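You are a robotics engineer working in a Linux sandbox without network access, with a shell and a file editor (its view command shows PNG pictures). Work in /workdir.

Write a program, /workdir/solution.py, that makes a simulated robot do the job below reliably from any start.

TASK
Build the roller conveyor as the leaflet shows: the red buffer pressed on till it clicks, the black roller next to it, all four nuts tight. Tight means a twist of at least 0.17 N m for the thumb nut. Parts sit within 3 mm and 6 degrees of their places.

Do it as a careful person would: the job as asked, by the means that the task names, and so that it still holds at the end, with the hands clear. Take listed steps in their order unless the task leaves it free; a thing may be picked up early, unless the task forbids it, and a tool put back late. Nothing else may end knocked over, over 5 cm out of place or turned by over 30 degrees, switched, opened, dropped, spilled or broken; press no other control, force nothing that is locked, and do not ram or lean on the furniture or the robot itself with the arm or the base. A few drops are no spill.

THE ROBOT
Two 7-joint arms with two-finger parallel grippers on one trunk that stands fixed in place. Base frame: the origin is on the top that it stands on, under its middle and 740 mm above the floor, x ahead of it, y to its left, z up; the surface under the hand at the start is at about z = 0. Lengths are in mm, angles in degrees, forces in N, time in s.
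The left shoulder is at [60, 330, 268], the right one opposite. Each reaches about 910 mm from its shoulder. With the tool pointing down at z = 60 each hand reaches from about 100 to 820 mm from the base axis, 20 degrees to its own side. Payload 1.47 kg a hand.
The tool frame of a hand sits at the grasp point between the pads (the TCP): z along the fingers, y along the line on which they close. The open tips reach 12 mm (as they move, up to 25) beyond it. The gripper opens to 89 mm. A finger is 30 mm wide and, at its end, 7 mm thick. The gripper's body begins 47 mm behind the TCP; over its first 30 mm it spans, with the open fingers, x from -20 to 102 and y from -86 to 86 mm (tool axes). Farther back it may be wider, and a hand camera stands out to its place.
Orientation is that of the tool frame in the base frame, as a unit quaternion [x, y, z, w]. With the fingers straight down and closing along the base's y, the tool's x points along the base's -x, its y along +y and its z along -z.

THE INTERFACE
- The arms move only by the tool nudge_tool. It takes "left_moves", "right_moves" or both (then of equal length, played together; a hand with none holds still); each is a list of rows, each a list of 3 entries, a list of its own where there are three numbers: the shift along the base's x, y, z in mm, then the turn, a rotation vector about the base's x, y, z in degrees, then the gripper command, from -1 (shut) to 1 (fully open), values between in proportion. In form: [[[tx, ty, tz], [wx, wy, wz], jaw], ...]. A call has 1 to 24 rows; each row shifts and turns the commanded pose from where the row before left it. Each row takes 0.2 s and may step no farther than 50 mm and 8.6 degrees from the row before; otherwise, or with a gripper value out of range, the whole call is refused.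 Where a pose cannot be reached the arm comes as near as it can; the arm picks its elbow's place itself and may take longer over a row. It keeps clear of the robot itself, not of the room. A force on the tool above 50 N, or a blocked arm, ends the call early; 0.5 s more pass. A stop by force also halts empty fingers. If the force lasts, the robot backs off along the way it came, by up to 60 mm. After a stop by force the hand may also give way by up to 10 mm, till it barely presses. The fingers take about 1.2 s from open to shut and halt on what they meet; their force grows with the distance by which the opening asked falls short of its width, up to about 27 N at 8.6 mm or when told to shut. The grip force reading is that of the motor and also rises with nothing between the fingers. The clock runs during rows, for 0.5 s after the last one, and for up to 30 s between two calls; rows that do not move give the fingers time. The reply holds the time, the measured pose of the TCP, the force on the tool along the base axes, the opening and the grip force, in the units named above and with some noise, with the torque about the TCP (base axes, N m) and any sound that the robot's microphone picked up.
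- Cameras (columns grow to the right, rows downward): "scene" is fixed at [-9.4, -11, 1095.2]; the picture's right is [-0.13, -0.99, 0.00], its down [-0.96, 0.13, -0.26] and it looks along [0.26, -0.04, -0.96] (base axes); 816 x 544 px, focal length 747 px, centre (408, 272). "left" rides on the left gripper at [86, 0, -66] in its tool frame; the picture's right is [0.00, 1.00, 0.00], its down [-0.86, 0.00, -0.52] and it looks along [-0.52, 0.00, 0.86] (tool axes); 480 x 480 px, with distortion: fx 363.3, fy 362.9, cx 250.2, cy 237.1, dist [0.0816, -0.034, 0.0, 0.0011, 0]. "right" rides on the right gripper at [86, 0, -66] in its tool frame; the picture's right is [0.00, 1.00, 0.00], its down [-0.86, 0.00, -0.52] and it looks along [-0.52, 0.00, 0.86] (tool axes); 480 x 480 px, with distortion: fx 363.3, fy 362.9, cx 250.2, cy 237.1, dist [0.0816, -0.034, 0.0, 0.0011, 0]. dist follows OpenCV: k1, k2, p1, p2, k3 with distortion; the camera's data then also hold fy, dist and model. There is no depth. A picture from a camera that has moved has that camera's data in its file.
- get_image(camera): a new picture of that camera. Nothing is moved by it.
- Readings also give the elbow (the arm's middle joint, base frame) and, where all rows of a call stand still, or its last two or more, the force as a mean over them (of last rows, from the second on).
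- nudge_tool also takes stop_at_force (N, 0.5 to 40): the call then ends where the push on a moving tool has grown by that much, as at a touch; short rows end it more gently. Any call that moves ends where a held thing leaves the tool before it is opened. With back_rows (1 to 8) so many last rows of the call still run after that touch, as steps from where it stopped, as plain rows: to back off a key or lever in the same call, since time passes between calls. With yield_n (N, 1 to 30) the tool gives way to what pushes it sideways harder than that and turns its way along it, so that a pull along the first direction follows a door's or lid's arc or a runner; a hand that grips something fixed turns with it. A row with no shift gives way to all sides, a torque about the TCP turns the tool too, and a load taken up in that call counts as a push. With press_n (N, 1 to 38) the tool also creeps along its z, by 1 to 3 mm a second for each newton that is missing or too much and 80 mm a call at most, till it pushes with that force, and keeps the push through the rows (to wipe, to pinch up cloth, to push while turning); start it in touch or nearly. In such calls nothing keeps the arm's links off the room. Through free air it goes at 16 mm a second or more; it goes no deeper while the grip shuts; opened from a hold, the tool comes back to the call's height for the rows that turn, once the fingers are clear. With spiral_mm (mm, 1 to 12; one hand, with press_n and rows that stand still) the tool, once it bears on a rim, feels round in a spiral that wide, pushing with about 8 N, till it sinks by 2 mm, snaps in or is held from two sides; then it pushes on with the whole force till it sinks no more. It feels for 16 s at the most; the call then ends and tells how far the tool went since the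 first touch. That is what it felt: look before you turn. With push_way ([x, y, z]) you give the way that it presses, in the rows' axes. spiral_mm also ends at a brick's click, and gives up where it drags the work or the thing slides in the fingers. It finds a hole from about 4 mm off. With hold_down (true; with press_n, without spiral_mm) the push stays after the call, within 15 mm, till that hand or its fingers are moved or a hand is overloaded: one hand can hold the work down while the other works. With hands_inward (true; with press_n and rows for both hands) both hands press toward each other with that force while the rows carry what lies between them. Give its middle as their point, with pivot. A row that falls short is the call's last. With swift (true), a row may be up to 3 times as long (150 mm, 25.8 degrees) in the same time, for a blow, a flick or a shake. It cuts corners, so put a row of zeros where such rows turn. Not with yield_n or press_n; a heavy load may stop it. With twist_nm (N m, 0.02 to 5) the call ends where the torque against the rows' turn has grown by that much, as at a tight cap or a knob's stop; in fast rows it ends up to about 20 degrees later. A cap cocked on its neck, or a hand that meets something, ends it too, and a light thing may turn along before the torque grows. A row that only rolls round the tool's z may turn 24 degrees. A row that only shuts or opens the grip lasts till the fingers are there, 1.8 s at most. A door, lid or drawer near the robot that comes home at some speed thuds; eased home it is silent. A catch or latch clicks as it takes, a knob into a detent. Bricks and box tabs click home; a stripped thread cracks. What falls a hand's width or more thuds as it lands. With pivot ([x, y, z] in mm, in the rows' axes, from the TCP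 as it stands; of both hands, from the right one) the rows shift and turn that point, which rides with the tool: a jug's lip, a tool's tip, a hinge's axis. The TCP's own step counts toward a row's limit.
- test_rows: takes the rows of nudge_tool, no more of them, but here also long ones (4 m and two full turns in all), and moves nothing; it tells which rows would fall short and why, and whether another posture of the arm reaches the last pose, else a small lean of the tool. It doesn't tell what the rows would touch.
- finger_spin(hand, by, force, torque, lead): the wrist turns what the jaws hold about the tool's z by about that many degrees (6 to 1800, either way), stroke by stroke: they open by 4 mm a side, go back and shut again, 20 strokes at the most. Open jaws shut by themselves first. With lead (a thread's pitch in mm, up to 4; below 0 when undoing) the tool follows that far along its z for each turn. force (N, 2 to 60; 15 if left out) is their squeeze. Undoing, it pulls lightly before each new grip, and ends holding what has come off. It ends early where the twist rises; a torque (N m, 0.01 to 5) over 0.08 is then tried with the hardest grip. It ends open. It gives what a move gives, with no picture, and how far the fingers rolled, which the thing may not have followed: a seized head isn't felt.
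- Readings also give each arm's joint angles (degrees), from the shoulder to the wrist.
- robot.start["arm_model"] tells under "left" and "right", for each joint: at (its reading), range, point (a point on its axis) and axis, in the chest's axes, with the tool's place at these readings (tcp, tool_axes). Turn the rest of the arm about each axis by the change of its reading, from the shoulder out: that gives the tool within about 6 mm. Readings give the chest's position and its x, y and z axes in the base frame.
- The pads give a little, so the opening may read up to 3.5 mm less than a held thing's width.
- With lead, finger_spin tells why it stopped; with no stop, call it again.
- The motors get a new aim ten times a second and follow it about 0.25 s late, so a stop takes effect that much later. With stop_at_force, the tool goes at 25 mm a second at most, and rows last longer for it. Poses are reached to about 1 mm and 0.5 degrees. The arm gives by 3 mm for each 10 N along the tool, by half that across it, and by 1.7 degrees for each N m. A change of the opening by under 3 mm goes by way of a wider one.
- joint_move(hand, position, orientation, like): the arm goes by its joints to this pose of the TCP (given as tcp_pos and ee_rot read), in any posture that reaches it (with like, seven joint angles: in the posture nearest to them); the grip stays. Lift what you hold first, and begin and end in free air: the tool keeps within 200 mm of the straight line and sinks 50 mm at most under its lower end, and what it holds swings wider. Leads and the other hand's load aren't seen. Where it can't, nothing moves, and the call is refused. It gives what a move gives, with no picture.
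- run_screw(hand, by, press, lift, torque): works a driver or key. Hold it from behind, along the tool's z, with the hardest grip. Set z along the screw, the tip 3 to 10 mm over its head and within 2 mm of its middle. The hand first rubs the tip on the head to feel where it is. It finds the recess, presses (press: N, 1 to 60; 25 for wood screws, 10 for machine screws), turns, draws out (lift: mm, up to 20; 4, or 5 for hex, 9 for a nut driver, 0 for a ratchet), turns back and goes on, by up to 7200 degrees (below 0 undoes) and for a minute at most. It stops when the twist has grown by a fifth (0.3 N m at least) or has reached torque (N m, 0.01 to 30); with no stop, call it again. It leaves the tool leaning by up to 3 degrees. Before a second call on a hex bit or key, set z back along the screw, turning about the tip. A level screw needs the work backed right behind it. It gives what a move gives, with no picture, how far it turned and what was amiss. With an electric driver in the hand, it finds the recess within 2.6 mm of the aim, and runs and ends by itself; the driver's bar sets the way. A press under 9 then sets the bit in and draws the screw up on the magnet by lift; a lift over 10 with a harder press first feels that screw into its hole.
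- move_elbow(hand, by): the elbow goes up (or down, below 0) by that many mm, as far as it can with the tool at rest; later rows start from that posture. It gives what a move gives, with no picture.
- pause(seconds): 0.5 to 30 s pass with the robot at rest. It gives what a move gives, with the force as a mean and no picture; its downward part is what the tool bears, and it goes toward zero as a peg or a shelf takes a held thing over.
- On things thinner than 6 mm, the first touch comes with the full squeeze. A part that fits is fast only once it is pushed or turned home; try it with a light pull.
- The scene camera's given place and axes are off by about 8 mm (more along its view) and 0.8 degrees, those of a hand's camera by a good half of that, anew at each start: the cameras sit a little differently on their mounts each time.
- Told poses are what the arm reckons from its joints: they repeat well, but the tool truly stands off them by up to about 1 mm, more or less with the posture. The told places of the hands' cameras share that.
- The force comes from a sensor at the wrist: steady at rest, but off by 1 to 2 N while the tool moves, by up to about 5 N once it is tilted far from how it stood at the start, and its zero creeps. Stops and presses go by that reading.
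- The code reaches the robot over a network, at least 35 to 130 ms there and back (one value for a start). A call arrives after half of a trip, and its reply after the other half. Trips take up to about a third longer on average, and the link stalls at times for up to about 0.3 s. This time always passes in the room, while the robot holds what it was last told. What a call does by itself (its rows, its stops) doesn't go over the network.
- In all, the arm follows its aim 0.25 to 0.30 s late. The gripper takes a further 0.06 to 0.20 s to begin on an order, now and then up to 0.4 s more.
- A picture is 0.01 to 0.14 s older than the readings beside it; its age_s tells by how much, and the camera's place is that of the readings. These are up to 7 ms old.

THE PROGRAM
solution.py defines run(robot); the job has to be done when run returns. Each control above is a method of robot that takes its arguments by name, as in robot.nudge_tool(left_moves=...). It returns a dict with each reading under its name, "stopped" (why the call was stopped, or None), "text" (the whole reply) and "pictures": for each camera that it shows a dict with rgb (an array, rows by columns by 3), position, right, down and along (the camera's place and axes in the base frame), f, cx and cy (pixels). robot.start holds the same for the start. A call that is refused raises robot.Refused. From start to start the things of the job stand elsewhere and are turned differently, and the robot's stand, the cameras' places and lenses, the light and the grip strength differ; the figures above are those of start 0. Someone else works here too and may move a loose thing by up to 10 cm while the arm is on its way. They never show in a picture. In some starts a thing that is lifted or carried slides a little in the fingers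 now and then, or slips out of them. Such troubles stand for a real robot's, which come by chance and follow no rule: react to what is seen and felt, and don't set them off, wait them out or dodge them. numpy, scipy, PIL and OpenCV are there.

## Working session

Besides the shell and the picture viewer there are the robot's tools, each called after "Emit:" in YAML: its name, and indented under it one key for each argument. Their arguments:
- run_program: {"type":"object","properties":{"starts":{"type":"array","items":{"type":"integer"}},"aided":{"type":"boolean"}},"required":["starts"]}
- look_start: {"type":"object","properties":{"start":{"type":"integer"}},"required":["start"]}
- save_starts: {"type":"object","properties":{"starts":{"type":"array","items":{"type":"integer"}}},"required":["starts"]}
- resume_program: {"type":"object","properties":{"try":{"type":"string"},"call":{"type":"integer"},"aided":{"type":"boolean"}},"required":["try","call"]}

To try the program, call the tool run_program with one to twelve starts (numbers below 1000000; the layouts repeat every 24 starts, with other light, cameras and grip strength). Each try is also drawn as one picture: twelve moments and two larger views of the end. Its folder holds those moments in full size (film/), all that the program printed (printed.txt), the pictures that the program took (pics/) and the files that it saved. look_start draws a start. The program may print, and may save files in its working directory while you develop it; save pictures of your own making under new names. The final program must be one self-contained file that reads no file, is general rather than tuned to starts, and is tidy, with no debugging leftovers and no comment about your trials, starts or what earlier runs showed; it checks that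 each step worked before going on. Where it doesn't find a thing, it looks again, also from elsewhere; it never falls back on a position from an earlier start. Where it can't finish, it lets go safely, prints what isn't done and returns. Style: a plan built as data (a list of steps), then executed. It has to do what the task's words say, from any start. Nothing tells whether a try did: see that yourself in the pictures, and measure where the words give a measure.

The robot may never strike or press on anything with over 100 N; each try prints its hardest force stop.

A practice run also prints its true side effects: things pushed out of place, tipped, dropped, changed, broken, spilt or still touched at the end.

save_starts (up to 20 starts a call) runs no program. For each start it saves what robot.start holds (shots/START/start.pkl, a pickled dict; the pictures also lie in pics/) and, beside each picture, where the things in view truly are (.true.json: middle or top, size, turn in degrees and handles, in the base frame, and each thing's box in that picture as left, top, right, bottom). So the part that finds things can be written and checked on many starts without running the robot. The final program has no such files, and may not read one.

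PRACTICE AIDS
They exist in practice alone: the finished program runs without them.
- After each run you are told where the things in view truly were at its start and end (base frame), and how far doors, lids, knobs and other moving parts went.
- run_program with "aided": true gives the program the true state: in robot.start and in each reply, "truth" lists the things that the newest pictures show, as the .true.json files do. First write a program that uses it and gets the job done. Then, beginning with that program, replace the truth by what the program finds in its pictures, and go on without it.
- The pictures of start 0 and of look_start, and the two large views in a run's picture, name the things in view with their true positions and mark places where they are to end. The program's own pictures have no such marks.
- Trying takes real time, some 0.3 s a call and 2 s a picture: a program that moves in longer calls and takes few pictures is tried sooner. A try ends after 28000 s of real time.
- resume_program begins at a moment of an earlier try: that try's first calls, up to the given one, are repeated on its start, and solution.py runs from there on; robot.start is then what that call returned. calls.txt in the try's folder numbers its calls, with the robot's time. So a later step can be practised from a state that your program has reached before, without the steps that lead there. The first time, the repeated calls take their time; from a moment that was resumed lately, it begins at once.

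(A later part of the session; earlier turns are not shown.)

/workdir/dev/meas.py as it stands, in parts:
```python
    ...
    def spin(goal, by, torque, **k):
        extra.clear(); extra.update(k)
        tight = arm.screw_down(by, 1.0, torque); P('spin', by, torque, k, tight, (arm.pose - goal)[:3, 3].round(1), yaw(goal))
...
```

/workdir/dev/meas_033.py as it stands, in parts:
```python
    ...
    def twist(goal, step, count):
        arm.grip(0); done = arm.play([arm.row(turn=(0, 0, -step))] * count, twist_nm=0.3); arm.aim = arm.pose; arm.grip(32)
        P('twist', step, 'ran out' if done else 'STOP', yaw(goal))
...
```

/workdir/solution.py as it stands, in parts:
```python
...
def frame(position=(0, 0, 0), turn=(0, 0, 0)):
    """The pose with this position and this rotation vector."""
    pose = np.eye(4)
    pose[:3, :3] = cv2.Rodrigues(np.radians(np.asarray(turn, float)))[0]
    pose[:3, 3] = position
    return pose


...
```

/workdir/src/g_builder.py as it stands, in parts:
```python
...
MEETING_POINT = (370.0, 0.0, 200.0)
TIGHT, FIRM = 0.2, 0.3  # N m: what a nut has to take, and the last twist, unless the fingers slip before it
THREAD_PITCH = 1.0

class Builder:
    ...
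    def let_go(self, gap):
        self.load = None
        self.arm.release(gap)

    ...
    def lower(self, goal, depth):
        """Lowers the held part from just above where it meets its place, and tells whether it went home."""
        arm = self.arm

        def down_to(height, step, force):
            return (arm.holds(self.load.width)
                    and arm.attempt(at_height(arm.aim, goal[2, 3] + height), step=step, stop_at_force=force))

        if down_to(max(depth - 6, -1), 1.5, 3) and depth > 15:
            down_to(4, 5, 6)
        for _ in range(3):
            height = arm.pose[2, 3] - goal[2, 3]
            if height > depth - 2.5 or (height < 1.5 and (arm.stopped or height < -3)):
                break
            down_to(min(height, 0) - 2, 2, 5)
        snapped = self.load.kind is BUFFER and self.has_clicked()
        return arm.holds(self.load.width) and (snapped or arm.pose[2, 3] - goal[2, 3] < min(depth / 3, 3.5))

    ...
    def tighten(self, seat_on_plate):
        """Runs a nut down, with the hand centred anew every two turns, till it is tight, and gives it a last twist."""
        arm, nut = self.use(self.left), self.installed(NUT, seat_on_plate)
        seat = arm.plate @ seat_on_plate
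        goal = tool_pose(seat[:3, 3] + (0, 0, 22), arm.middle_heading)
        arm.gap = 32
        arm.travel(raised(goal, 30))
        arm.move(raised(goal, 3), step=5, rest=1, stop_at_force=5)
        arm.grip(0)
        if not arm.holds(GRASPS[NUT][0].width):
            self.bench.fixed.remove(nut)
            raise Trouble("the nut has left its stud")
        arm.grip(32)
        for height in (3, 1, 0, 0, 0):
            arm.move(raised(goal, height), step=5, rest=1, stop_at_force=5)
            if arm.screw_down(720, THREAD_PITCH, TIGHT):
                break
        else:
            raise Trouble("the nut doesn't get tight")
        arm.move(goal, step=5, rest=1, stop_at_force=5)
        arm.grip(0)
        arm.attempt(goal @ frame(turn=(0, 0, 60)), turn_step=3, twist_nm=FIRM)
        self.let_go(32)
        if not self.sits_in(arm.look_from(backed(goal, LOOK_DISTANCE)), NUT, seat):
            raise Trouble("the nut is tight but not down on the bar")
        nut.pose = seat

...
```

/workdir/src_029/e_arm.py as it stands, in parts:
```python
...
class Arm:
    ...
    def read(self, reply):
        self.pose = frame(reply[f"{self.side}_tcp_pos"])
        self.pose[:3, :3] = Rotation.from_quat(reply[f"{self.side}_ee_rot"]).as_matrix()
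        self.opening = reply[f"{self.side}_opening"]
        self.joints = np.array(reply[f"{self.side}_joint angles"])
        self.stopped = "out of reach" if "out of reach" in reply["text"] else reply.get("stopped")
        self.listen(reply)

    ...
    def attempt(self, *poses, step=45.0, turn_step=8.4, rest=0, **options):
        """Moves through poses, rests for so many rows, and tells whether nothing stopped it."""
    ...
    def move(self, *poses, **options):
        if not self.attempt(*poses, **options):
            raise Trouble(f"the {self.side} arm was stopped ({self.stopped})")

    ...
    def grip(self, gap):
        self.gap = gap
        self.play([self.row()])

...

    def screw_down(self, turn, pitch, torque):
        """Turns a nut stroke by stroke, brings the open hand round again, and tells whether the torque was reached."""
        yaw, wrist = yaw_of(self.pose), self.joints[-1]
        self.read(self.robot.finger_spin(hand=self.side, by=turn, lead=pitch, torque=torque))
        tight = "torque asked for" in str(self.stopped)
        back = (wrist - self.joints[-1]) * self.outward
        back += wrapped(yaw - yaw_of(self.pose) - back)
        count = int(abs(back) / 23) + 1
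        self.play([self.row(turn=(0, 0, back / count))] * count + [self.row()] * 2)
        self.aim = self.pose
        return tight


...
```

Emit:
resume_program:
  try: "029_start107"
  call: 480
  aided: true

```text
start 107: the program ran to its end; ended at 1781 s after 123 calls; force stops 0; side effects: none; picture: runs/035_start107/film.png
truly, at the start (base frame, mm): leg sleeve middle [245.0, 286.0, 24.0], turned -78.0 degrees; leg sleeve middle [274.0, 399.0, 24.0], turned -78.0 degrees; leg sleeve middle [285.0, 348.0, 24.0], turned -78.0 degrees; leg sleeve middle [296.0, 297.0, 24.0], turned -78.0 degrees; side rail middle [395.0, -156.0, 11.0], turned -94.0 degrees; guide bar middle [400.0, 120.0, 7.0], turned -84.0 degrees; side rail middle [459.0, -77.0, 11.0], turned -95.0 degrees; guide bar middle [472.0, 261.0, 7.0], turned -89.0 degrees; steel roller middle [195.0, -152.0, 18.0], turned -68.0 degrees; steel roller middle [211.0, -191.0, 18.0], turned -68.0 degrees; steel roller middle [243.0, -268.0, 18.0], turned -68.0 degrees; steel roller middle [259.0, -307.0, 18.0], turned -68.0 degrees; steel roller middle [275.0, -346.0, 18.0], turned -68.0 degrees; brake roller middle [227.0, -230.0, 18.0], turned -68.0 degrees; thumb nut middle [183.0, 326.0, 17.0], turned -78.0 degrees; thumb nut middle [194.0, 275.0, 17.0], turned -78.0 degrees
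truly, at the end (base frame, mm): leg sleeve middle [256.0, -73.0, 23.0], turned -66.0 degrees; leg sleeve middle [348.0, -74.0, 23.0], turned -100.0 degrees; side rail middle [256.0, 46.0, 49.0], turned -90.0 degrees; guide bar middle [256.0, 45.0, 67.0], turned -90.0 degrees; side rail middle [349.0, 46.0, 49.0], turned -90.0 degrees; guide bar middle [348.0, 44.0, 67.0], turned -90.0 degrees; steel roller middle [302.0, -8.0, 54.0], turned -90.0 degrees; steel roller middle [301.0, 28.0, 54.0], turned -90.0 degrees; steel roller middle [302.0, 64.0, 54.0], turned -90.0 degrees; steel roller middle [301.0, 100.0, 54.0], turned -90.0 degrees; steel roller middle [301.0, 136.0, 54.0], turned -90.0 degrees; brake roller middle [302.0, -44.0, 54.0], turned -90.0 degrees; thumb nut middle [348.0, -73.0, 82.0], turned -101.0 degrees; thumb nut middle [256.0, -73.0, 82.0], turned -96.0 degrees; end buffer middle [302.0, -77.0, 66.0], turned -75.0 degrees; roller cradle middle [235.0, -249.0, 12.0], turned -68.0 degrees
```

```bash
cd /workdir && cp final_029.py solution.py; cat runs/035_start107/out.txt | cut -c1-700; echo; grep -i "fingers rolled\|^strokes\|^stopped" runs/035_start107/texts.txt | cut -c1-120 | paste -s -d' ' | cut -c1-1500
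```

```text
NUT [257. -74.] left at [-91.0] | undone [-34.0] | spin 720 0.18 {} True [ 0.2  0.9 -1.1] [-92.0] | spin 240 0.25 {'force': 60} False [-1.   0.6 -0.2] [-94.0] | spin 240 0.25 {'force': 60} False [-0.   0.8 -0.1] [-95.0] | spin 240 0.25 {'force': 60} False [ 0.2  0.8 -0.4] [-96.0] | 
NUT [257. 162.] left at [-95.0] | undone [-34.0] | spin 720 0.18 {} True [-0.1  0.4 -0.9] [-97.0] | spin 240 0.25 {'force': 60} False [-0.1  0.8 -0.2] [-98.0] | spin 240 0.25 {'force': 60} False [-0.1  0.3  0.6] [-99.0] | spin 240 0.25 {'force': 60} False [-0.2  0.7 -0.6] [-100.0] | 
NUT [348. -74.] left at [-97.0] | undone [-32.0] | spin 720 0.18 {} True [-0.   0.3  0.7] [-98.0] | spin 240 0.25 {'force': 60} False [ 1.   0.3 -0.3] [-99.0] | spin 240 0.25 {'force': 60} False [0.3 1.3 0.1] [-100.0] | spin 240 0.25 {'force': 60} False [-0.1 -0.4  0.7] [-101.0] | 

fingers rolled: 63.0 strokes: 3 stopped: the twist at the wrist rose to the torque asked for fingers rolled: 240.0 strokes: 5 fingers rolled: 240.0 strokes: 3 fingers rolled: 240.0 strokes: 3 fingers rolled: 85.0 strokes: 3 stopped: the twist at the wrist rose to the torque asked for fingers rolled: 240.0 strokes: 3 fingers rolled: 240.0 strokes: 3 fingers rolled: 240.0 strokes: 3 fingers rolled: 317.0 strokes: 4 stopped: the twist at the wrist rose to the torque asked for fingers rolled: 240.0 strokes: 3 fingers rolled: 240.0 strokes: 3 fingers rolled: 240.0 strokes: 3
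```

```bash
cd /workdir && python3 - <<'E'
import re
def sub(f,a,b):
    s=open(f).read(); assert s.count(a)==1,(f,a); open(f,'w').write(s.replace(a,b))
sub('src/e_arm.py','def screw_down(self, turn, pitch, torque):','def screw_down(self, turn, pitch, torque, squeeze):')
sub('src/e_arm.py','by=turn, lead=pitch, torque=torque))','by=turn, lead=pitch, torque=torque, force=squeeze))')
sub('src/g_builder.py','TIGHT, FIRM = 0.2, 0.3  # N m: what a nut has to take, and the last twist, unless the fingers slip before it\n',
 'TIGHT, FIRM = 0.18, 0.25  # N m: what a nut has to take, and the last twists, unless the fingers slip before it\nLIGHT_SQUEEZE, HARDEST_SQUEEZE = 15, 60\n')
sub('src/g_builder.py','"""Runs a nut down, with the hand centred anew every two turns, till it is tight, and gives it a last twist."""',
 '"""Runs a nut down till it is tight, then firms it up. The hand is centred anew before each spin."""')
sub('src/g_builder.py','arm.screw_down(720, THREAD_PITCH, TIGHT):','arm.screw_down(720, THREAD_PITCH, TIGHT, LIGHT_SQUEEZE):')
sub('src/g_builder.py','''        arm.move(goal, step=5, rest=1, stop_at_force=5)
        arm.grip(0)
        arm.attempt(goal @ frame(turn=(0, 0, 60)), turn_step=3, twist_nm=FIRM)
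        self.let_go(32)
''','''        for _ in range(3):
            arm.move(goal, step=5, rest=1, stop_at_force=5)
            if arm.screw_down(240, THREAD_PITCH, FIRM, HARDEST_SQUEEZE):
                break
        self.let_go(32)
''')
E
dev/build.sh; diff final_029.py solution.py; (cd dev; python3 lint.py); cp solution.py final_036.py
for r in runs/029_* runs/030_* runs/03[1-5]_*; do echo $r $(stat -c %y $r/solution.py | cut -c12-19) $(ls -tr $r/pics | head -1 | xargs -I{} stat -c %y $r/pics/{} | cut -c12-19) $(ls -t $r/pics | head -1 | xargs -I{} stat -c %y $r/pics/{} | cut -c12-19) $(stat -c %y $r/film.png | cut -c12-19) $(tail -1 $r/calls.txt); done; nproc; uptime
```

```text
1105c1105
<     def screw_down(self, turn, pitch, torque):
---
>     def screw_down(self, turn, pitch, torque, squeeze):
1108c1108
<         self.read(self.robot.finger_spin(hand=self.side, by=turn, lead=pitch, torque=torque))
---
>         self.read(self.robot.finger_spin(hand=self.side, by=turn, lead=pitch, torque=torque, force=squeeze))
1301c1301,1302
< TIGHT, FIRM = 0.2, 0.3  # N m: what a nut has to take, and the last twist, unless the fingers slip before it
---
> TIGHT, FIRM = 0.18, 0.25  # N m: what a nut has to take, and the last twists, unless the fingers slip before it
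> LIGHT_SQUEEZE, HARDEST_SQUEEZE = 15, 60
1733c1734
<         """Runs a nut down, with the hand centred anew every two turns, till it is tight, and gives it a last twist."""
---
>         """Runs a nut down till it is tight, then firms it up. The hand is centred anew before each spin."""
1747c1748
<             if arm.screw_down(720, THREAD_PITCH, TIGHT):
---
>             if arm.screw_down(720, THREAD_PITCH, TIGHT, LIGHT_SQUEEZE):
1751,1753c1752,1755
<         arm.move(goal, step=5, rest=1, stop_at_force=5)
<         arm.grip(0)
<         arm.attempt(goal @ frame(turn=(0, 0, 60)), turn_step=3, twist_nm=FIRM)
---
>         for _ in range(3):
>             arm.move(goal, step=5, rest=1, stop_at_force=5)
>             if arm.screw_down(240, THREAD_PITCH, FIRM, HARDEST_SQUEEZE):
>                 break
undefined set() unused {'_', 'run', '__init__'} long [] 1856
runs/029_start106 03:02:17 00:00:00 00:00:00 00:00:00 572 1592.1 s nudge_tool
runs/029_start107 03:02:17 00:00:00 00:00:00 00:00:00 480 1365.8 s nudge_tool
runs/029_start108 03:02:48 00:00:00 00:00:00 00:00:00 493 1353.0 s nudge_tool
runs/029_start109 03:02:17 00:00:00 00:00:00 00:00:00 580 1658.0 s nudge_tool
runs/029_start110 03:02:46 00:00:00 00:00:00 00:00:00 528 1454.6 s nudge_tool
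runs/029_start111 03:02:18 00:00:00 00:00:00 00:00:00 500 1356.4 s nudge_tool
runs/030_start112 03:43:52 00:00:00 00:00:00 00:00:00 660 1938.8 s nudge_tool
runs/030_start113 03:43:53 00:00:00 00:00:00 00:00:00 565 1491.1 s nudge_tool
runs/030_start114 03:43:10 00:00:00 00:00:00 00:00:00 608 1607.3 s nudge_tool
runs/030_start115 03:43:11 00:00:00 00:00:00 00:00:00 475 1355.5 s nudge_tool
runs/030_start116 03:43:30 00:00:00 00:00:00 00:00:00 582 1669.8 s nudge_tool
runs/030_start117 03:43:50 00:00:00 00:00:00 00:00:00 505 1414.8 s nudge_tool
runs/030_start118 03:43:31 00:00:00 00:00:00 00:00:00 478 1346.8 s nudge_tool
runs/030_start119 03:43:30 00:00:00 00:00:00 00:00:00 511 1454.6 s nudge_tool
runs/030_start120 03:43:11 00:00:00 00:00:00 00:00:00 536 1503.6 s nudge_tool
runs/030_start121 03:43:30 00:00:00 00:00:00 00:00:00 553 1533.4 s nudge_tool
runs/030_start122 03:43:53 00:00:00 00:00:00 00:00:00 494 1383.4 s nudge_tool
runs/030_start123 03:43:11 00:00:00 00:00:00 00:00:00 475 1322.0 s nudge_tool
runs/031_start107 04:39:12 00:00:00 00:00:00 00:00:00 632 1686.8 s get_image
runs/032_start107 05:25:37 00:00:00 00:00:00 00:00:00 645 1825.2 s nudge_tool
runs/033_start107 05:43:45 00:00:00 00:00:00 00:00:00 548 1578.3 s nudge_tool
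runs/034_start107 05:53:19 00:00:00 00:00:00 00:00:00 591 1824.2 s nudge_tool
runs/035_start107 06:11:03 00:00:00 00:00:00 00:00:00 603 1781.0 s nudge_tool
2
 06:30:58 up 20:37,  0 users,  load average: 0.00, 0.01, 0.00
```

Emit:
run_program:
  starts: [124,125,126,127,128,129,130,131,132,133,134,135]

```text
start 124: the program ran to its end; ended at 362 s after 201 calls; force stops 0; side effects: none; picture: runs/036_start124/film.png
truly, at the start (base frame, mm): leg sleeve middle [285.0, 265.0, 24.0], turned -71.0 degrees; leg sleeve middle [300.0, 380.0, 24.0], turned -71.0 degrees; leg sleeve middle [317.0, 331.0, 24.0], turned -71.0 degrees; leg sleeve middle [334.0, 282.0, 24.0], turned -71.0 degrees; side rail middle [388.0, -136.0, 11.0], turned -95.0 degrees; guide bar middle [407.0, 250.0, 7.0], turned -83.0 degrees; side rail middle [447.0, -106.0, 11.0], turned -94.0 degrees; guide bar middle [462.0, 229.0, 7.0], turned -94.0 degrees; steel roller middle [238.0, -168.0, 18.0], turned -83.0 degrees; steel roller middle [243.0, -210.0, 18.0], turned -83.0 degrees; steel roller middle [254.0, -293.0, 18.0], turned -83.0 degrees; steel roller middle [259.0, -335.0, 18.0], turned -83.0 degrees; steel roller middle [264.0, -377.0, 18.0], turned -83.0 degrees; brake roller middle [248.0, -252.0, 18.0], turned -83.0 degrees; thumb nut middle [202.0, 346.0, 17.0], turned -71.0 degrees; thumb nut middle [219.0, 297.0, 17.0], turned -71.0 degrees
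truly, at the end (base frame, mm): leg sleeve middle [285.0, 265.0, 24.0], turned -71.0 degrees; leg sleeve middle [300.0, 380.0, 24.0], turned -71.0 degrees; leg sleeve middle [317.0, 331.0, 24.0], turned -71.0 degrees; leg sleeve middle [334.0, 282.0, 24.0], turned -71.0 degrees; side rail middle [388.0, -136.0, 11.0], turned -95.0 degrees; guide bar middle [407.0, 250.0, 7.0], turned -83.0 degrees; side rail middle [447.0, -106.0, 11.0], turned -94.0 degrees; guide bar middle [462.0, 229.0, 7.0], turned -94.0 degrees; steel roller middle [238.0, -168.0, 18.0], turned -83.0 degrees; steel roller middle [243.0, -210.0, 18.0], turned -83.0 degrees; steel roller middle [254.0, -293.0, 18.0], turned -83.0 degrees; steel roller middle [259.0, -335.0, 18.0], turned -83.0 degrees; steel roller middle [264.0, -377.0, 18.0], turned -83.0 degrees; brake roller middle [248.0, -252.0, 18.0], turned -83.0 degrees; thumb nut middle [202.0, 346.0, 17.0], turned -71.0 degrees; thumb nut middle [219.0, 297.0, 17.0], turned -71.0 degrees
calibrate the left camera: the views of the base plate don't agree
calibrate the left camera: the views of the base plate don't agree
calibrate the left camera: the views of the base plate don't agree
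calibrate the left camera: the views of the base plate don't agree
calibrate the left camera: the views of the base plate don't agree
calibrate the left camera: the views of the base plate don't agree
calibrate the left camera: the views of the base plate don't agree
calibrate the left camera: the views of the base plate don't agree
calibrate the left camera: the views of the base plate don't agree
calibrate the left camera: the views of the base plate don't agree
calibrate the left camera: the views of the base plate don't agree
calibrate the left camera: the views of the base plate don't agree
calibrate the left camera: the views of the base plate don't agree
calibrate the left camera: the views of the base plate don't agree
calibrate the left camera: the views of the base plate don't agree
Not done: calibrate the left camera; calibrate the right camera; find the parts; leg sleeve 1 of 4 in its place; leg sleeve 2 of 4 in its place; leg sleeve 3 of 4 in its place; leg sleeve 4 of 4 in its place; side rail 1 of 2 in its place; side rail 2 of 2 in its place; steel roller 1 of 5 in its place; steel roller 2 of 5 in its place; steel roller 3 of 5 in its place; steel roller 4 of 5 in its place; steel roller 5 of 5 in its place; black roller 1 of 1 in its place; red buffer 1 of 1 in its place; red buffer pressed till it clicks; guide bar 1 of 2 in its place; guide bar 2 of 2 in its place; thumb nut 1 of 4 in its place; thumb nut 2 of 4 in its place; thumb nut 3 of 4 in its place; thumb nut 4 of 4 in its place; thumb nut 1 tight; thumb nut 2 tight; thumb nut 3 tight; thumb nut 4 tight

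start 125: the program ran to its end; ended at 371 s after 201 calls; force stops 0; side effects: none; picture: runs/036_start125/film.png
truly, at the start (base frame, mm): leg sleeve middle [265.0, 271.0, 24.0], turned -68.0 degrees; leg sleeve middle [275.0, 387.0, 24.0], turned -68.0 degrees; leg sleeve middle [294.0, 338.0, 24.0], turned -68.0 degrees; leg sleeve middle [313.0, 290.0, 24.0], turned -68.0 degrees; side rail middle [420.0, -110.0, 11.0], turned -89.0 degrees; guide bar middle [438.0, 255.0, 7.0], turned -91.0 degrees; side rail middle [470.0, -155.0, 11.0], turned -92.0 degrees; guide bar middle [477.0, 218.0, 7.0], turned -90.0 degrees; steel roller middle [287.0, -187.0, 18.0], turned -82.0 degrees; steel roller middle [292.0, -229.0, 18.0], turned -82.0 degrees; steel roller middle [304.0, -312.0, 18.0], turned -82.0 degrees; steel roller middle [309.0, -354.0, 18.0], turned -82.0 degrees; steel roller middle [315.0, -395.0, 18.0], turned -82.0 degrees; brake roller middle [298.0, -270.0, 18.0], turned -82.0 degrees; thumb nut middle [178.0, 348.0, 17.0], turned -68.0 degrees; thumb nut middle [198.0, 300.0, 17.0], turned -68.0 degrees
truly, at the end (base frame, mm): leg sleeve middle [275.0, 387.0, 24.0], turned -68.0 degrees; leg sleeve middle [294.0, 338.0, 24.0], turned -68.0 degrees; leg sleeve middle [313.0, 290.0, 24.0], turned -68.0 degrees; side rail middle [420.0, -110.0, 11.0], turned -89.0 degrees; guide bar middle [438.0, 255.0, 7.0], turned -91.0 degrees; side rail middle [470.0, -155.0, 11.0], turned -92.0 degrees; guide bar middle [477.0, 218.0, 7.0], turned -90.0 degrees; steel roller middle [287.0, -187.0, 18.0], turned -82.0 degrees; steel roller middle [292.0, -229.0, 18.0], turned -82.0 degrees; steel roller middle [304.0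, -312.0, 18.0], turned -82.0 degrees; steel roller middle [309.0, -354.0, 18.0], turned -82.0 degrees; steel roller middle [315.0, -395.0, 18.0], turned -82.0 degrees; brake roller middle [298.0, -270.0, 18.0], turned -82.0 degrees; thumb nut middle [227.0, 367.0, 17.0], turned -68.0 degrees; end buffer middle [246.0, 319.0, 25.0], turned -68.0 degrees; peg board middle [246.0, 319.0, 9.0], turned -68.0 degrees
calibrate the left camera: the views of the base plate don't agree
calibrate the left camera: the views of the base plate don't agree
calibrate the left camera: the views of the base plate don't agree
calibrate the left camera: the views of the base plate don't agree
calibrate the left camera: the views of the base plate don't agree
calibrate the left camera: the views of the base plate don't agree
calibrate the left camera: the views of the base plate don't agree
calibrate the left camera: the views of the base plate don't agree
calibrate the left camera: the views of the base plate don't agree
calibrate the left camera: the views of the base plate don't agree
calibrate the left camera: the views of the base plate don't agree
calibrate the left camera: the views of the base plate don't agree
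calibrate the left camera: the views of the base plate don't agree
calibrate the left camera: the views of the base plate don't agree
calibrate the left camera: the views of the base plate don't agree
Not done: calibrate the left camera; calibrate the right camera; find the parts; leg sleeve 1 of 4 in its place; leg sleeve 2 of 4 in its place; leg sleeve 3 of 4 in its place; leg sleeve 4 of 4 in its place; side rail 1 of 2 in its place; side rail 2 of 2 in its place; steel roller 1 of 5 in its place; steel roller 2 of 5 in its place; steel roller 3 of 5 in its place; steel roller 4 of 5 in its place; steel roller 5 of 5 in its place; black roller 1 of 1 in its place; red buffer 1 of 1 in its place; red buffer pressed till it clicks; guide bar 1 of 2 in its place; guide bar 2 of 2 in its place; thumb nut 1 of 4 in its place; thumb nut 2 of 4 in its place; thumb nut 3 of 4 in its place; thumb nut 4 of 4 in its place; thumb nut 1 tight; thumb nut 2 tight; thumb nut 3 tight; thumb nut 4 tight

start 126: the program ran to its end; ended at 1386 s after 487 calls; force stops 0; side effects: none; picture: runs/036_start126/film.png
truly, at the start (base frame, mm): leg sleeve middle [261.0, 221.0, 24.0], turned -73.0 degrees; leg sleeve middle [280.0, 336.0, 24.0], turned -73.0 degrees; leg sleeve middle [296.0, 286.0, 24.0], turned -73.0 degrees; leg sleeve middle [311.0, 236.0, 24.0], turned -73.0 degrees; side rail middle [399.0, -135.0, 11.0], turned -90.0 degrees; guide bar middle [430.0, 194.0, 7.0], turned -87.0 degrees; side rail middle [444.0, -147.0, 11.0], turned -92.0 degrees; guide bar middle [471.0, 207.0, 7.0], turned -91.0 degrees; steel roller middle [269.0, -166.0, 18.0], turned -77.0 degrees; steel roller middle [278.0, -207.0, 18.0], turned -77.0 degrees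; steel roller middle [296.0, -289.0, 18.0], turned -77.0 degrees; steel roller middle [306.0, -330.0, 18.0], turned -77.0 degrees; steel roller middle [315.0, -371.0, 18.0], turned -77.0 degrees; brake roller middle [287.0, -248.0, 18.0], turned -77.0 degrees; thumb nut middle [181.0, 305.0, 17.0], turned -73.0 degrees; thumb nut middle [196.0, 255.0, 17.0], turned -73.0 degrees
truly, at the end (base frame, mm): leg sleeve middle [349.0, 163.0, 23.0], turned -75.0 degrees; leg sleeve middle [256.0, 163.0, 23.0], turned -75.0 degrees; side rail middle [256.0, 45.0, 49.0], turned -90.0 degrees; guide bar middle [348.0, 45.0, 67.0], turned -90.0 degrees; side rail middle [348.0, 45.0, 49.0], turned -90.0 degrees; guide bar middle [256.0, 46.0, 67.0], turned -90.0 degrees; steel roller middle [302.0, 63.0, 54.0], turned -90.0 degrees; steel roller middle [302.0, 100.0, 54.0], turned -90.0 degrees; steel roller middle [302.0, 135.0, 54.0], turned -90.0 degrees; thumb nut middle [256.0, 163.0, 82.0], turned -95.0 degrees; thumb nut middle [348.0, 163.0, 82.0], turned -93.0 degrees; roller cradle middle [292.0, -269.0, 12.0], turned -78.0 degrees; peg board middle [245.0, 271.0, 9.0], turned -73.0 degrees; gripper frame middle [302.0, -910.0, 29.0], turned -90.0 degrees
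The conveyor is built.

start 127: the program ran to its end; ended at 1439 s after 514 calls; force stops 0; side effects: none; picture: runs/036_start127/film.png
truly, at the start (base frame, mm): leg sleeve middle [244.0, 265.0, 24.0], turned -63.0 degrees; leg sleeve middle [244.0, 381.0, 24.0], turned -63.0 degrees; leg sleeve middle [267.0, 334.0, 24.0], turned -63.0 degrees; leg sleeve middle [290.0, 288.0, 24.0], turned -63.0 degrees; side rail middle [407.0, -165.0, 11.0], turned -88.0 degrees; guide bar middle [422.0, 251.0, 7.0], turned -102.0 degrees; side rail middle [456.0, -125.0, 11.0], turned -88.0 degrees; guide bar middle [482.0, 200.0, 7.0], turned -90.0 degrees; steel roller middle [276.0, -171.0, 18.0], turned -102.0 degrees; steel roller middle [267.0, -212.0, 18.0], turned -102.0 degrees; steel roller middle [249.0, -294.0, 18.0], turned -102.0 degrees; steel roller middle [240.0, -336.0, 18.0], turned -102.0 degrees; brake roller middle [258.0, -253.0, 18.0], turned -102.0 degrees; thumb nut middle [151.0, 334.0, 17.0], turned -63.0 degrees; thumb nut middle [174.0, 288.0, 17.0], turned -63.0 degrees; thumb nut middle [197.0, 241.0, 17.0], turned -63.0 degrees
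truly, at the end (base frame, mm): leg sleeve middle [348.0, 164.0, 23.0], turned -60.0 degrees; leg sleeve middle [256.0, -73.0, 23.0], turned -60.0 degrees; leg sleeve middle [256.0, 163.0, 23.0], turned -60.0 degrees; leg sleeve middle [348.0, -73.0, 23.0], turned -75.0 degrees; side rail middle [256.0, 46.0, 49.0], turned -90.0 degrees; guide bar middle [348.0, 45.0, 67.0], turned -90.0 degrees; side rail middle [348.0, 45.0, 49.0], turned -90.0 degrees; guide bar middle [256.0, 46.0, 67.0], turned -90.0 degrees; steel roller middle [302.0, 27.0, 54.0], turned -90.0 degrees; steel roller middle [302.0, 63.0, 54.0], turned -90.0 degrees; steel roller middle [302.0, 100.0, 54.0], turned -90.0 degrees; steel roller middle [302.0, 136.0, 54.0], turned -90.0 degrees; steel roller middle [302.0, -9.0, 54.0], turned -90.0 degrees; brake roller middle [302.0, -45.0, 54.0], turned -90.0 degrees; thumb nut middle [348.0, -73.0, 82.0], turned -85.0 degrees; thumb nut middle [348.0, 163.0, 82.0], turned -80.0 degrees
The conveyor is built.

start 128: the program ran to its end; ended at 1520 s after 502 calls; force stops 0; side effects: none; picture: runs/036_start128/film.png
truly, at the start (base frame, mm): leg sleeve middle [282.0, 278.0, 24.0], turned -74.0 degrees; leg sleeve middle [303.0, 392.0, 24.0], turned -74.0 degrees; leg sleeve middle [318.0, 343.0, 24.0], turned -74.0 degrees; leg sleeve middle [332.0, 293.0, 24.0], turned -74.0 degrees; side rail middle [400.0, -154.0, 11.0], turned -86.0 degrees; guide bar middle [406.0, 149.0, 7.0], turned -92.0 degrees; side rail middle [448.0, -115.0, 11.0], turned -92.0 degrees; guide bar middle [465.0, 205.0, 7.0], turned -96.0 degrees; steel roller middle [293.0, -139.0, 18.0], turned -86.0 degrees; steel roller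 middle [296.0, -181.0, 18.0], turned -86.0 degrees; steel roller middle [302.0, -265.0, 18.0], turned -86.0 degrees; steel roller middle [305.0, -307.0, 18.0], turned -86.0 degrees; steel roller middle [308.0, -349.0, 18.0], turned -86.0 degrees; brake roller middle [299.0, -223.0, 18.0], turned -86.0 degrees; thumb nut middle [203.0, 364.0, 17.0], turned -74.0 degrees; thumb nut middle [218.0, 314.0, 17.0], turned -74.0 degrees
truly, at the end (base frame, mm): leg sleeve middle [348.0, 163.0, 23.0], turned -75.0 degrees; leg sleeve middle [256.0, -72.0, 23.0], turned -60.0 degrees; leg sleeve middle [256.0, 163.0, 23.0], turned -75.0 degrees; leg sleeve middle [348.0, -72.0, 23.0], turned -75.0 degrees; side rail middle [255.0, 46.0, 49.0], turned -90.0 degrees; guide bar middle [256.0, 45.0, 67.0], turned -90.0 degrees; side rail middle [347.0, 46.0, 49.0], turned -90.0 degrees; guide bar middle [348.0, 45.0, 67.0], turned -90.0 degrees; steel roller middle [302.0, -9.0, 54.0], turned -90.0 degrees; steel roller middle [302.0, 27.0, 54.0], turned -90.0 degrees; steel roller middle [302.0, 64.0, 54.0], turned -90.0 degrees; steel roller middle [302.0, 100.0, 54.0], turned -90.0 degrees; steel roller middle [302.0, 136.0, 54.0], turned -90.0 degrees; brake roller middle [301.0, -45.0, 54.0], turned -90.0 degrees; thumb nut middle [256.0, -73.0, 82.0], turned -99.0 degrees; thumb nut middle [256.0, 163.0, 82.0], turned -94.0 degrees
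The conveyor is built.

start 129: the program ran to its end; ended at 375 s after 201 calls; force stops 0; side effects: none; picture: runs/036_start129/film.png
truly, at the start (base frame, mm): leg sleeve middle [286.0, 280.0, 24.0], turned -93.0 degrees; leg sleeve middle [343.0, 381.0, 24.0], turned -93.0 degrees; leg sleeve middle [340.0, 329.0, 24.0], turned -93.0 degrees; leg sleeve middle [338.0, 277.0, 24.0], turned -93.0 degrees; side rail middle [405.0, -108.0, 11.0], turned -97.0 degrees; guide bar middle [399.0, 244.0, 7.0], turned -92.0 degrees; side rail middle [457.0, -105.0, 11.0], turned -89.0 degrees; guide bar middle [464.0, 224.0, 7.0], turned -88.0 degrees; steel roller middle [222.0, -159.0, 18.0], turned -95.0 degrees; steel roller middle [218.0, -201.0, 18.0], turned -95.0 degrees; steel roller middle [211.0, -284.0, 18.0], turned -95.0 degrees; steel roller middle [207.0, -326.0, 18.0], turned -95.0 degrees; steel roller middle [203.0, -368.0, 18.0], turned -95.0 degrees; brake roller middle [214.0, -242.0, 18.0], turned -95.0 degrees; thumb nut middle [239.0, 386.0, 17.0], turned -93.0 degrees; thumb nut middle [237.0, 334.0, 17.0], turned -93.0 degrees
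truly, at the end (base frame, mm): leg sleeve middle [286.0, 280.0, 24.0], turned -93.0 degrees; leg sleeve middle [343.0, 381.0, 24.0], turned -93.0 degrees; leg sleeve middle [340.0, 329.0, 24.0], turned -93.0 degrees; leg sleeve middle [338.0, 277.0, 24.0], turned -93.0 degrees; side rail middle [405.0, -108.0, 11.0], turned -97.0 degrees; guide bar middle [399.0, 244.0, 7.0], turned -92.0 degrees; side rail middle [457.0, -105.0, 11.0], turned -89.0 degrees; guide bar middle [464.0, 224.0, 7.0], turned -88.0 degrees; steel roller middle [222.0, -159.0, 18.0], turned -95.0 degrees; steel roller middle [218.0, -201.0, 18.0], turned -95.0 degrees; steel roller middle [211.0, -284.0, 18.0], turned -95.0 degrees; steel roller middle [207.0, -326.0, 18.0], turned -95.0 degrees; steel roller middle [203.0, -368.0, 18.0], turned -95.0 degrees; brake roller middle [214.0, -242.0, 18.0], turned -95.0 degrees; thumb nut middle [234.0, 282.0, 17.0], turned -93.0 degrees; end buffer middle [288.0, 331.0, 25.0], turned -93.0 degrees
calibrate the left camera: the views of the base plate don't agree
calibrate the left camera: the views of the base plate don't agree
calibrate the left camera: the views of the base plate don't agree
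calibrate the left camera: the views of the base plate don't agree
calibrate the left camera: the views of the base plate don't agree
calibrate the left camera: the views of the base plate don't agree
calibrate the left camera: the views of the base plate don't agree
calibrate the left camera: the views of the base plate don't agree
calibrate the left camera: the views of the base plate don't agree
calibrate the left camera: the views of the base plate don't agree
calibrate the left camera: the views of the base plate don't agree
calibrate the left camera: the views of the base plate don't agree
calibrate the left camera: the views of the base plate don't agree
calibrate the left camera: the views of the base plate don't agree
calibrate the left camera: the views of the base plate don't agree
Not done: calibrate the left camera; calibrate the right camera; find the parts; leg sleeve 1 of 4 in its place; leg sleeve 2 of 4 in its place; leg sleeve 3 of 4 in its place; leg sleeve 4 of 4 in its place; side rail 1 of 2 in its place; side rail 2 of 2 in its place; steel roller 1 of 5 in its place; steel roller 2 of 5 in its place; steel roller 3 of 5 in its place; steel roller 4 of 5 in its place; steel roller 5 of 5 in its place; black roller 1 of 1 in its place; red buffer 1 of 1 in its place; red buffer pressed till it clicks; guide bar 1 of 2 in its place; guide bar 2 of 2 in its place; thumb nut 1 of 4 in its place; thumb nut 2 of 4 in its place; thumb nut 3 of 4 in its place; thumb nut 4 of 4 in its place; thumb nut 1 tight; thumb nut 2 tight; thumb nut 3 tight; thumb nut 4 tight

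start 130: the program ran to its end; ended at 1569 s after 564 calls; force stops 0; side effects: none; picture: runs/036_start130/film.png
truly, at the start (base frame, mm): leg sleeve middle [251.0, 276.0, 24.0], turned -122.0 degrees; leg sleeve middle [350.0, 336.0, 24.0], turned -122.0 degrees; leg sleeve middle [323.0, 292.0, 24.0], turned -122.0 degrees; leg sleeve middle [295.0, 248.0, 24.0], turned -122.0 degrees; side rail middle [369.0, -171.0, 11.0], turned -104.0 degrees; guide bar middle [435.0, 235.0, 7.0], turned -88.0 degrees; side rail middle [461.0, -94.0, 11.0], turned -88.0 degrees; guide bar middle [482.0, 200.0, 7.0], turned -90.0 degrees; steel roller middle [241.0, -167.0, 18.0], turned -95.0 degrees; steel roller middle [237.0, -209.0, 18.0], turned -95.0 degrees; steel roller middle [230.0, -293.0, 18.0], turned -95.0 degrees; steel roller middle [226.0, -334.0, 18.0], turned -95.0 degrees; steel roller middle [222.0, -376.0, 18.0], turned -95.0 degrees; brake roller middle [233.0, -251.0, 18.0], turned -95.0 degrees; thumb nut middle [262.0, 391.0, 17.0], turned -122.0 degrees; thumb nut middle [235.0, 347.0, 17.0], turned -122.0 degrees
truly, at the end (base frame, mm): leg sleeve middle [348.0, -72.0, 23.0], turned -62.0 degrees; leg sleeve middle [256.0, -73.0, 23.0], turned -135.0 degrees; leg sleeve middle [256.0, 164.0, 23.0], turned -135.0 degrees; leg sleeve middle [348.0, 164.0, 23.0], turned -120.0 degrees; side rail middle [348.0, 45.0, 49.0], turned -90.0 degrees; guide bar middle [348.0, 45.0, 67.0], turned -90.0 degrees; side rail middle [255.0, 45.0, 49.0], turned -90.0 degrees; guide bar middle [256.0, 45.0, 67.0], turned -90.0 degrees; steel roller middle [302.0, 99.0, 54.0], turned -90.0 degrees; steel roller middle [302.0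, 136.0, 54.0], turned -90.0 degrees; steel roller middle [301.0, -9.0, 54.0], turned -90.0 degrees; steel roller middle [302.0, 27.0, 54.0], turned -90.0 degrees; steel roller middle [301.0, 63.0, 54.0], turned -90.0 degrees; brake roller middle [302.0, -45.0, 54.0], turned -90.0 degrees; thumb nut middle [348.0, -73.0, 82.0], turned -144.0 degrees; thumb nut middle [256.0, -73.0, 82.0], turned -171.0 degrees
leg sleeve 2 of 4 in its place: the leg sleeve has fallen
steel roller 2 of 5 in its place: the steel roller has fallen
The conveyor is built.

start 131: the program ran to its end; ended at 1605 s after 543 calls; force stops 0; side effects: none; picture: runs/036_start131/film.png
truly, at the start (base frame, mm): leg sleeve middle [245.0, 286.0, 24.0], turned -78.0 degrees; leg sleeve middle [274.0, 399.0, 24.0], turned -78.0 degrees; leg sleeve middle [285.0, 348.0, 24.0], turned -78.0 degrees; leg sleeve middle [296.0, 297.0, 24.0], turned -78.0 degrees; side rail middle [395.0, -156.0, 11.0], turned -94.0 degrees; guide bar middle [400.0, 120.0, 7.0], turned -84.0 degrees; side rail middle [459.0, -77.0, 11.0], turned -95.0 degrees; guide bar middle [472.0, 261.0, 7.0], turned -89.0 degrees; steel roller middle [195.0, -152.0, 18.0], turned -68.0 degrees; steel roller middle [211.0, -191.0, 18.0], turned -68.0 degrees; steel roller middle [243.0, -268.0, 18.0], turned -68.0 degrees; steel roller middle [259.0, -307.0, 18.0], turned -68.0 degrees; steel roller middle [275.0, -346.0, 18.0], turned -68.0 degrees; brake roller middle [227.0, -230.0, 18.0], turned -68.0 degrees; thumb nut middle [172.0, 377.0, 17.0], turned -78.0 degrees; thumb nut middle [183.0, 326.0, 17.0], turned -78.0 degrees
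truly, at the end (base frame, mm): leg sleeve middle [348.0, 164.0, 23.0], turned -78.0 degrees; leg sleeve middle [256.0, -73.0, 23.0], turned -77.0 degrees; leg sleeve middle [256.0, 163.0, 23.0], turned -77.0 degrees; leg sleeve middle [348.0, -73.0, 23.0], turned -91.0 degrees; side rail middle [256.0, 46.0, 49.0], turned -90.0 degrees; guide bar middle [348.0, 45.0, 67.0], turned -90.0 degrees; side rail middle [348.0, 46.0, 49.0], turned -90.0 degrees; guide bar middle [256.0, 45.0, 67.0], turned 90.0 degrees; steel roller middle [302.0, -8.0, 54.0], turned -90.0 degrees; steel roller middle [302.0, 28.0, 54.0], turned -90.0 degrees; steel roller middle [301.0, 64.0, 54.0], turned -90.0 degrees; steel roller middle [302.0, 99.0, 54.0], turned -90.0 degrees; steel roller middle [302.0, 136.0, 54.0], turned -90.0 degrees; brake roller middle [302.0, -44.0, 54.0], turned -90.0 degrees; thumb nut middle [348.0, 163.0, 82.0], turned -97.0 degrees; thumb nut middle [256.0, -73.0, 82.0], turned -98.0 degrees
guide bar 1 of 2 in its place: the guide bar sits askew in the fingers
The conveyor is built.

start 132: the program ran to its end; ended at 1491 s after 531 calls; force stops 0; side effects: none; picture: runs/036_start132/film.png
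truly, at the start (base frame, mm): leg sleeve middle [250.0, 242.0, 24.0], turned -88.0 degrees; leg sleeve middle [297.0, 348.0, 24.0], turned -88.0 degrees; leg sleeve middle [300.0, 296.0, 24.0], turned -88.0 degrees; leg sleeve middle [302.0, 244.0, 24.0], turned -88.0 degrees; side rail middle [409.0, -137.0, 11.0], turned -84.0 degrees; guide bar middle [426.0, 259.0, 7.0], turned -92.0 degrees; side rail middle [470.0, -136.0, 11.0], turned -90.0 degrees; guide bar middle [477.0, 192.0, 7.0], turned -89.0 degrees; steel roller middle [299.0, -182.0, 18.0], turned -93.0 degrees; steel roller middle [297.0, -224.0, 18.0], turned -93.0 degrees; steel roller middle [293.0, -307.0, 18.0], turned -93.0 degrees; steel roller middle [291.0, -349.0, 18.0], turned -93.0 degrees; steel roller middle [289.0, -391.0, 18.0], turned -93.0 degrees; brake roller middle [295.0, -265.0, 18.0], turned -93.0 degrees; thumb nut middle [193.0, 344.0, 17.0], turned -88.0 degrees; thumb nut middle [196.0, 292.0, 17.0], turned -88.0 degrees
truly, at the end (base frame, mm): leg sleeve middle [348.0, 163.0, 23.0], turned -94.0 degrees; leg sleeve middle [256.0, -72.0, 23.0], turned -109.0 degrees; leg sleeve middle [256.0, 163.0, 23.0], turned -105.0 degrees; side rail middle [349.0, 46.0, 49.0], turned -90.0 degrees; guide bar middle [348.0, 45.0, 67.0], turned -90.0 degrees; side rail middle [255.0, 46.0, 49.0], turned -90.0 degrees; guide bar middle [256.0, 45.0, 67.0], turned -90.0 degrees; steel roller middle [302.0, -9.0, 54.0], turned -90.0 degrees; steel roller middle [302.0, 28.0, 54.0], turned -90.0 degrees; steel roller middle [302.0, 64.0, 54.0], turned -90.0 degrees; steel roller middle [302.0, 100.0, 54.0], turned -90.0 degrees; steel roller middle [302.0, 136.0, 54.0], turned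 -90.0 degrees; brake roller middle [302.0, -45.0, 54.0], turned -90.0 degrees; thumb nut middle [256.0, 163.0, 82.0], turned -110.0 degrees; thumb nut middle [348.0, -73.0, 82.0], turned -117.0 degrees; thumb nut middle [256.0, -73.0, 82.0], turned -117.0 degrees
leg sleeve 3 of 4 in its place: the leg sleeve sits askew in the fingers
The conveyor is built.

start 133: the program ran to its end; ended at 1569 s after 540 calls; force stops 0; side effects: none; picture: runs/036_start133/film.png
truly, at the start (base frame, mm): leg sleeve middle [291.0, 295.0, 24.0], turned -64.0 degrees; leg sleeve middle [292.0, 411.0, 24.0], turned -64.0 degrees; leg sleeve middle [315.0, 364.0, 24.0], turned -64.0 degrees; leg sleeve middle [338.0, 317.0, 24.0], turned -64.0 degrees; side rail middle [402.0, -87.0, 11.0], turned -93.0 degrees; guide bar middle [415.0, 271.0, 7.0], turned -86.0 degrees; side rail middle [471.0, -118.0, 11.0], turned -89.0 degrees; guide bar middle [470.0, 178.0, 7.0], turned -88.0 degrees; steel roller middle [268.0, -177.0, 18.0], turned -106.0 degrees; steel roller middle [257.0, -218.0, 18.0], turned -106.0 degrees; steel roller middle [234.0, -299.0, 18.0], turned -106.0 degrees; steel roller middle [223.0, -339.0, 18.0], turned -106.0 degrees; steel roller middle [211.0, -379.0, 18.0], turned -106.0 degrees; brake roller middle [245.0, -258.0, 18.0], turned -106.0 degrees; thumb nut middle [199.0, 366.0, 17.0], turned -64.0 degrees; thumb nut middle [221.0, 319.0, 17.0], turned -64.0 degrees
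truly, at the end (base frame, mm): leg sleeve middle [348.0, 164.0, 23.0], turned -60.0 degrees; leg sleeve middle [256.0, -73.0, 23.0], turned -60.0 degrees; leg sleeve middle [256.0, 163.0, 23.0], turned -60.0 degrees; side rail middle [349.0, 46.0, 49.0], turned -90.0 degrees; guide bar middle [348.0, 44.0, 67.0], turned -90.0 degrees; side rail middle [256.0, 46.0, 49.0], turned -90.0 degrees; guide bar middle [256.0, 45.0, 67.0], turned -90.0 degrees; steel roller middle [302.0, 99.0, 54.0], turned -90.0 degrees; steel roller middle [302.0, 136.0, 54.0], turned -90.0 degrees; steel roller middle [301.0, -8.0, 54.0], turned -90.0 degrees; steel roller middle [302.0, 28.0, 54.0], turned -90.0 degrees; steel roller middle [302.0, 64.0, 54.0], turned -90.0 degrees; brake roller middle [301.0, -45.0, 54.0], turned -90.0 degrees; thumb nut middle [256.0, -73.0, 82.0], turned -82.0 degrees; thumb nut middle [256.0, 163.0, 82.0], turned -76.0 degrees; thumb nut middle [348.0, 163.0, 82.0], turned -92.0 degrees
guide bar 1 of 2 in its place: the guide bar has fallen
The conveyor is built.

start 134: the program ran to its end; ended at 1386 s after 479 calls; force stops 0; side effects: none; picture: runs/036_start134/film.png
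truly, at the start (base frame, mm): leg sleeve middle [303.0, 253.0, 24.0], turned -97.0 degrees; leg sleeve middle [368.0, 349.0, 24.0], turned -97.0 degrees; leg sleeve middle [362.0, 298.0, 24.0], turned -97.0 degrees; leg sleeve middle [355.0, 246.0, 24.0], turned -97.0 degrees; side rail middle [380.0, -168.0, 11.0], turned -100.0 degrees; guide bar middle [439.0, 172.0, 7.0], turned -90.0 degrees; side rail middle [437.0, -145.0, 11.0], turned -90.0 degrees; guide bar middle [476.0, 212.0, 7.0], turned -88.0 degrees; steel roller middle [184.0, -147.0, 18.0], turned -70.0 degrees; steel roller middle [199.0, -187.0, 18.0], turned -70.0 degrees; steel roller middle [227.0, -266.0, 18.0], turned -70.0 degrees; steel roller middle [241.0, -305.0, 18.0], turned -70.0 degrees; steel roller middle [256.0, -345.0, 18.0], turned -70.0 degrees; brake roller middle [213.0, -226.0, 18.0], turned -70.0 degrees; thumb nut middle [265.0, 363.0, 17.0], turned -97.0 degrees; thumb nut middle [259.0, 311.0, 17.0], turned -97.0 degrees
truly, at the end (base frame, mm): leg sleeve middle [348.0, -73.0, 23.0], turned -103.0 degrees; leg sleeve middle [256.0, -73.0, 23.0], turned -86.0 degrees; side rail middle [347.0, 45.0, 49.0], turned -90.0 degrees; guide bar middle [348.0, 44.0, 67.0], turned -90.0 degrees; side rail middle [255.0, 45.0, 49.0], turned -90.0 degrees; guide bar middle [256.0, 46.0, 67.0], turned -90.0 degrees; steel roller middle [302.0, 27.0, 54.0], turned -90.0 degrees; steel roller middle [302.0, 64.0, 54.0], turned -90.0 degrees; steel roller middle [302.0, -9.0, 54.0], turned -90.0 degrees; steel roller middle [302.0, 99.0, 54.0], turned -90.0 degrees; steel roller middle [302.0, 135.0, 54.0], turned -90.0 degrees; brake roller middle [301.0, -45.0, 54.0],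 turned -90.0 degrees; thumb nut middle [348.0, -73.0, 82.0], turned -122.0 degrees; thumb nut middle [256.0, -73.0, 82.0], turned -114.0 degrees; end buffer middle [302.0, -77.0, 66.0], turned -105.0 degrees; peg board middle [310.0, 304.0, 9.0], turned -97.0 degrees
The conveyor is built.

start 135: the program ran to its end; ended at 1371 s after 492 calls; force stops 0; side effects: none; picture: runs/036_start135/film.png
truly, at the start (base frame, mm): leg sleeve middle [261.0, 224.0, 24.0], turned -86.0 degrees; leg sleeve middle [307.0, 331.0, 24.0], turned -86.0 degrees; leg sleeve middle [310.0, 280.0, 24.0], turned -86.0 degrees; leg sleeve middle [313.0, 228.0, 24.0], turned -86.0 degrees; side rail middle [407.0, -135.0, 11.0], turned -85.0 degrees; guide bar middle [387.0, 270.0, 7.0], turned -84.0 degrees; side rail middle [465.0, -111.0, 11.0], turned -85.0 degrees; guide bar middle [468.0, 208.0, 7.0], turned -89.0 degrees; steel roller middle [279.0, -177.0, 18.0], turned -106.0 degrees; steel roller middle [267.0, -218.0, 18.0], turned -106.0 degrees; steel roller middle [245.0, -299.0, 18.0], turned -106.0 degrees; steel roller middle [233.0, -339.0, 18.0], turned -106.0 degrees; steel roller middle [222.0, -380.0, 18.0], turned -106.0 degrees; brake roller middle [256.0, -258.0, 18.0], turned -106.0 degrees; thumb nut middle [203.0, 325.0, 17.0], turned -86.0 degrees; thumb nut middle [206.0, 273.0, 17.0], turned -86.0 degrees
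truly, at the end (base frame, mm): leg sleeve middle [349.0, 163.0, 23.0], turned -91.0 degrees; leg sleeve middle [256.0, -72.0, 23.0], turned -78.0 degrees; leg sleeve middle [256.0, 163.0, 23.0], turned -91.0 degrees; side rail middle [349.0, 46.0, 49.0], turned -90.0 degrees; guide bar middle [349.0, 46.0, 67.0], turned -90.0 degrees; side rail middle [256.0, 46.0, 49.0], turned -90.0 degrees; guide bar middle [256.0, 44.0, 67.0], turned -90.0 degrees; steel roller middle [302.0, 63.0, 54.0], turned -90.0 degrees; steel roller middle [302.0, 99.0, 54.0], turned -90.0 degrees; steel roller middle [303.0, 136.0, 54.0], turned -90.0 degrees; steel roller middle [302.0, -8.0, 54.0], turned -90.0 degrees; steel roller middle [302.0, 27.0, 54.0], turned -90.0 degrees; brake roller middle [302.0, -44.0, 54.0], turned -90.0 degrees; thumb nut middle [256.0, -73.0, 82.0], turned -112.0 degrees; thumb nut middle [256.0, 163.0, 82.0], turned -100.0 degrees; thumb nut middle [348.0, -73.0, 82.0], turned -106.0 degrees
The conveyor is built.
```

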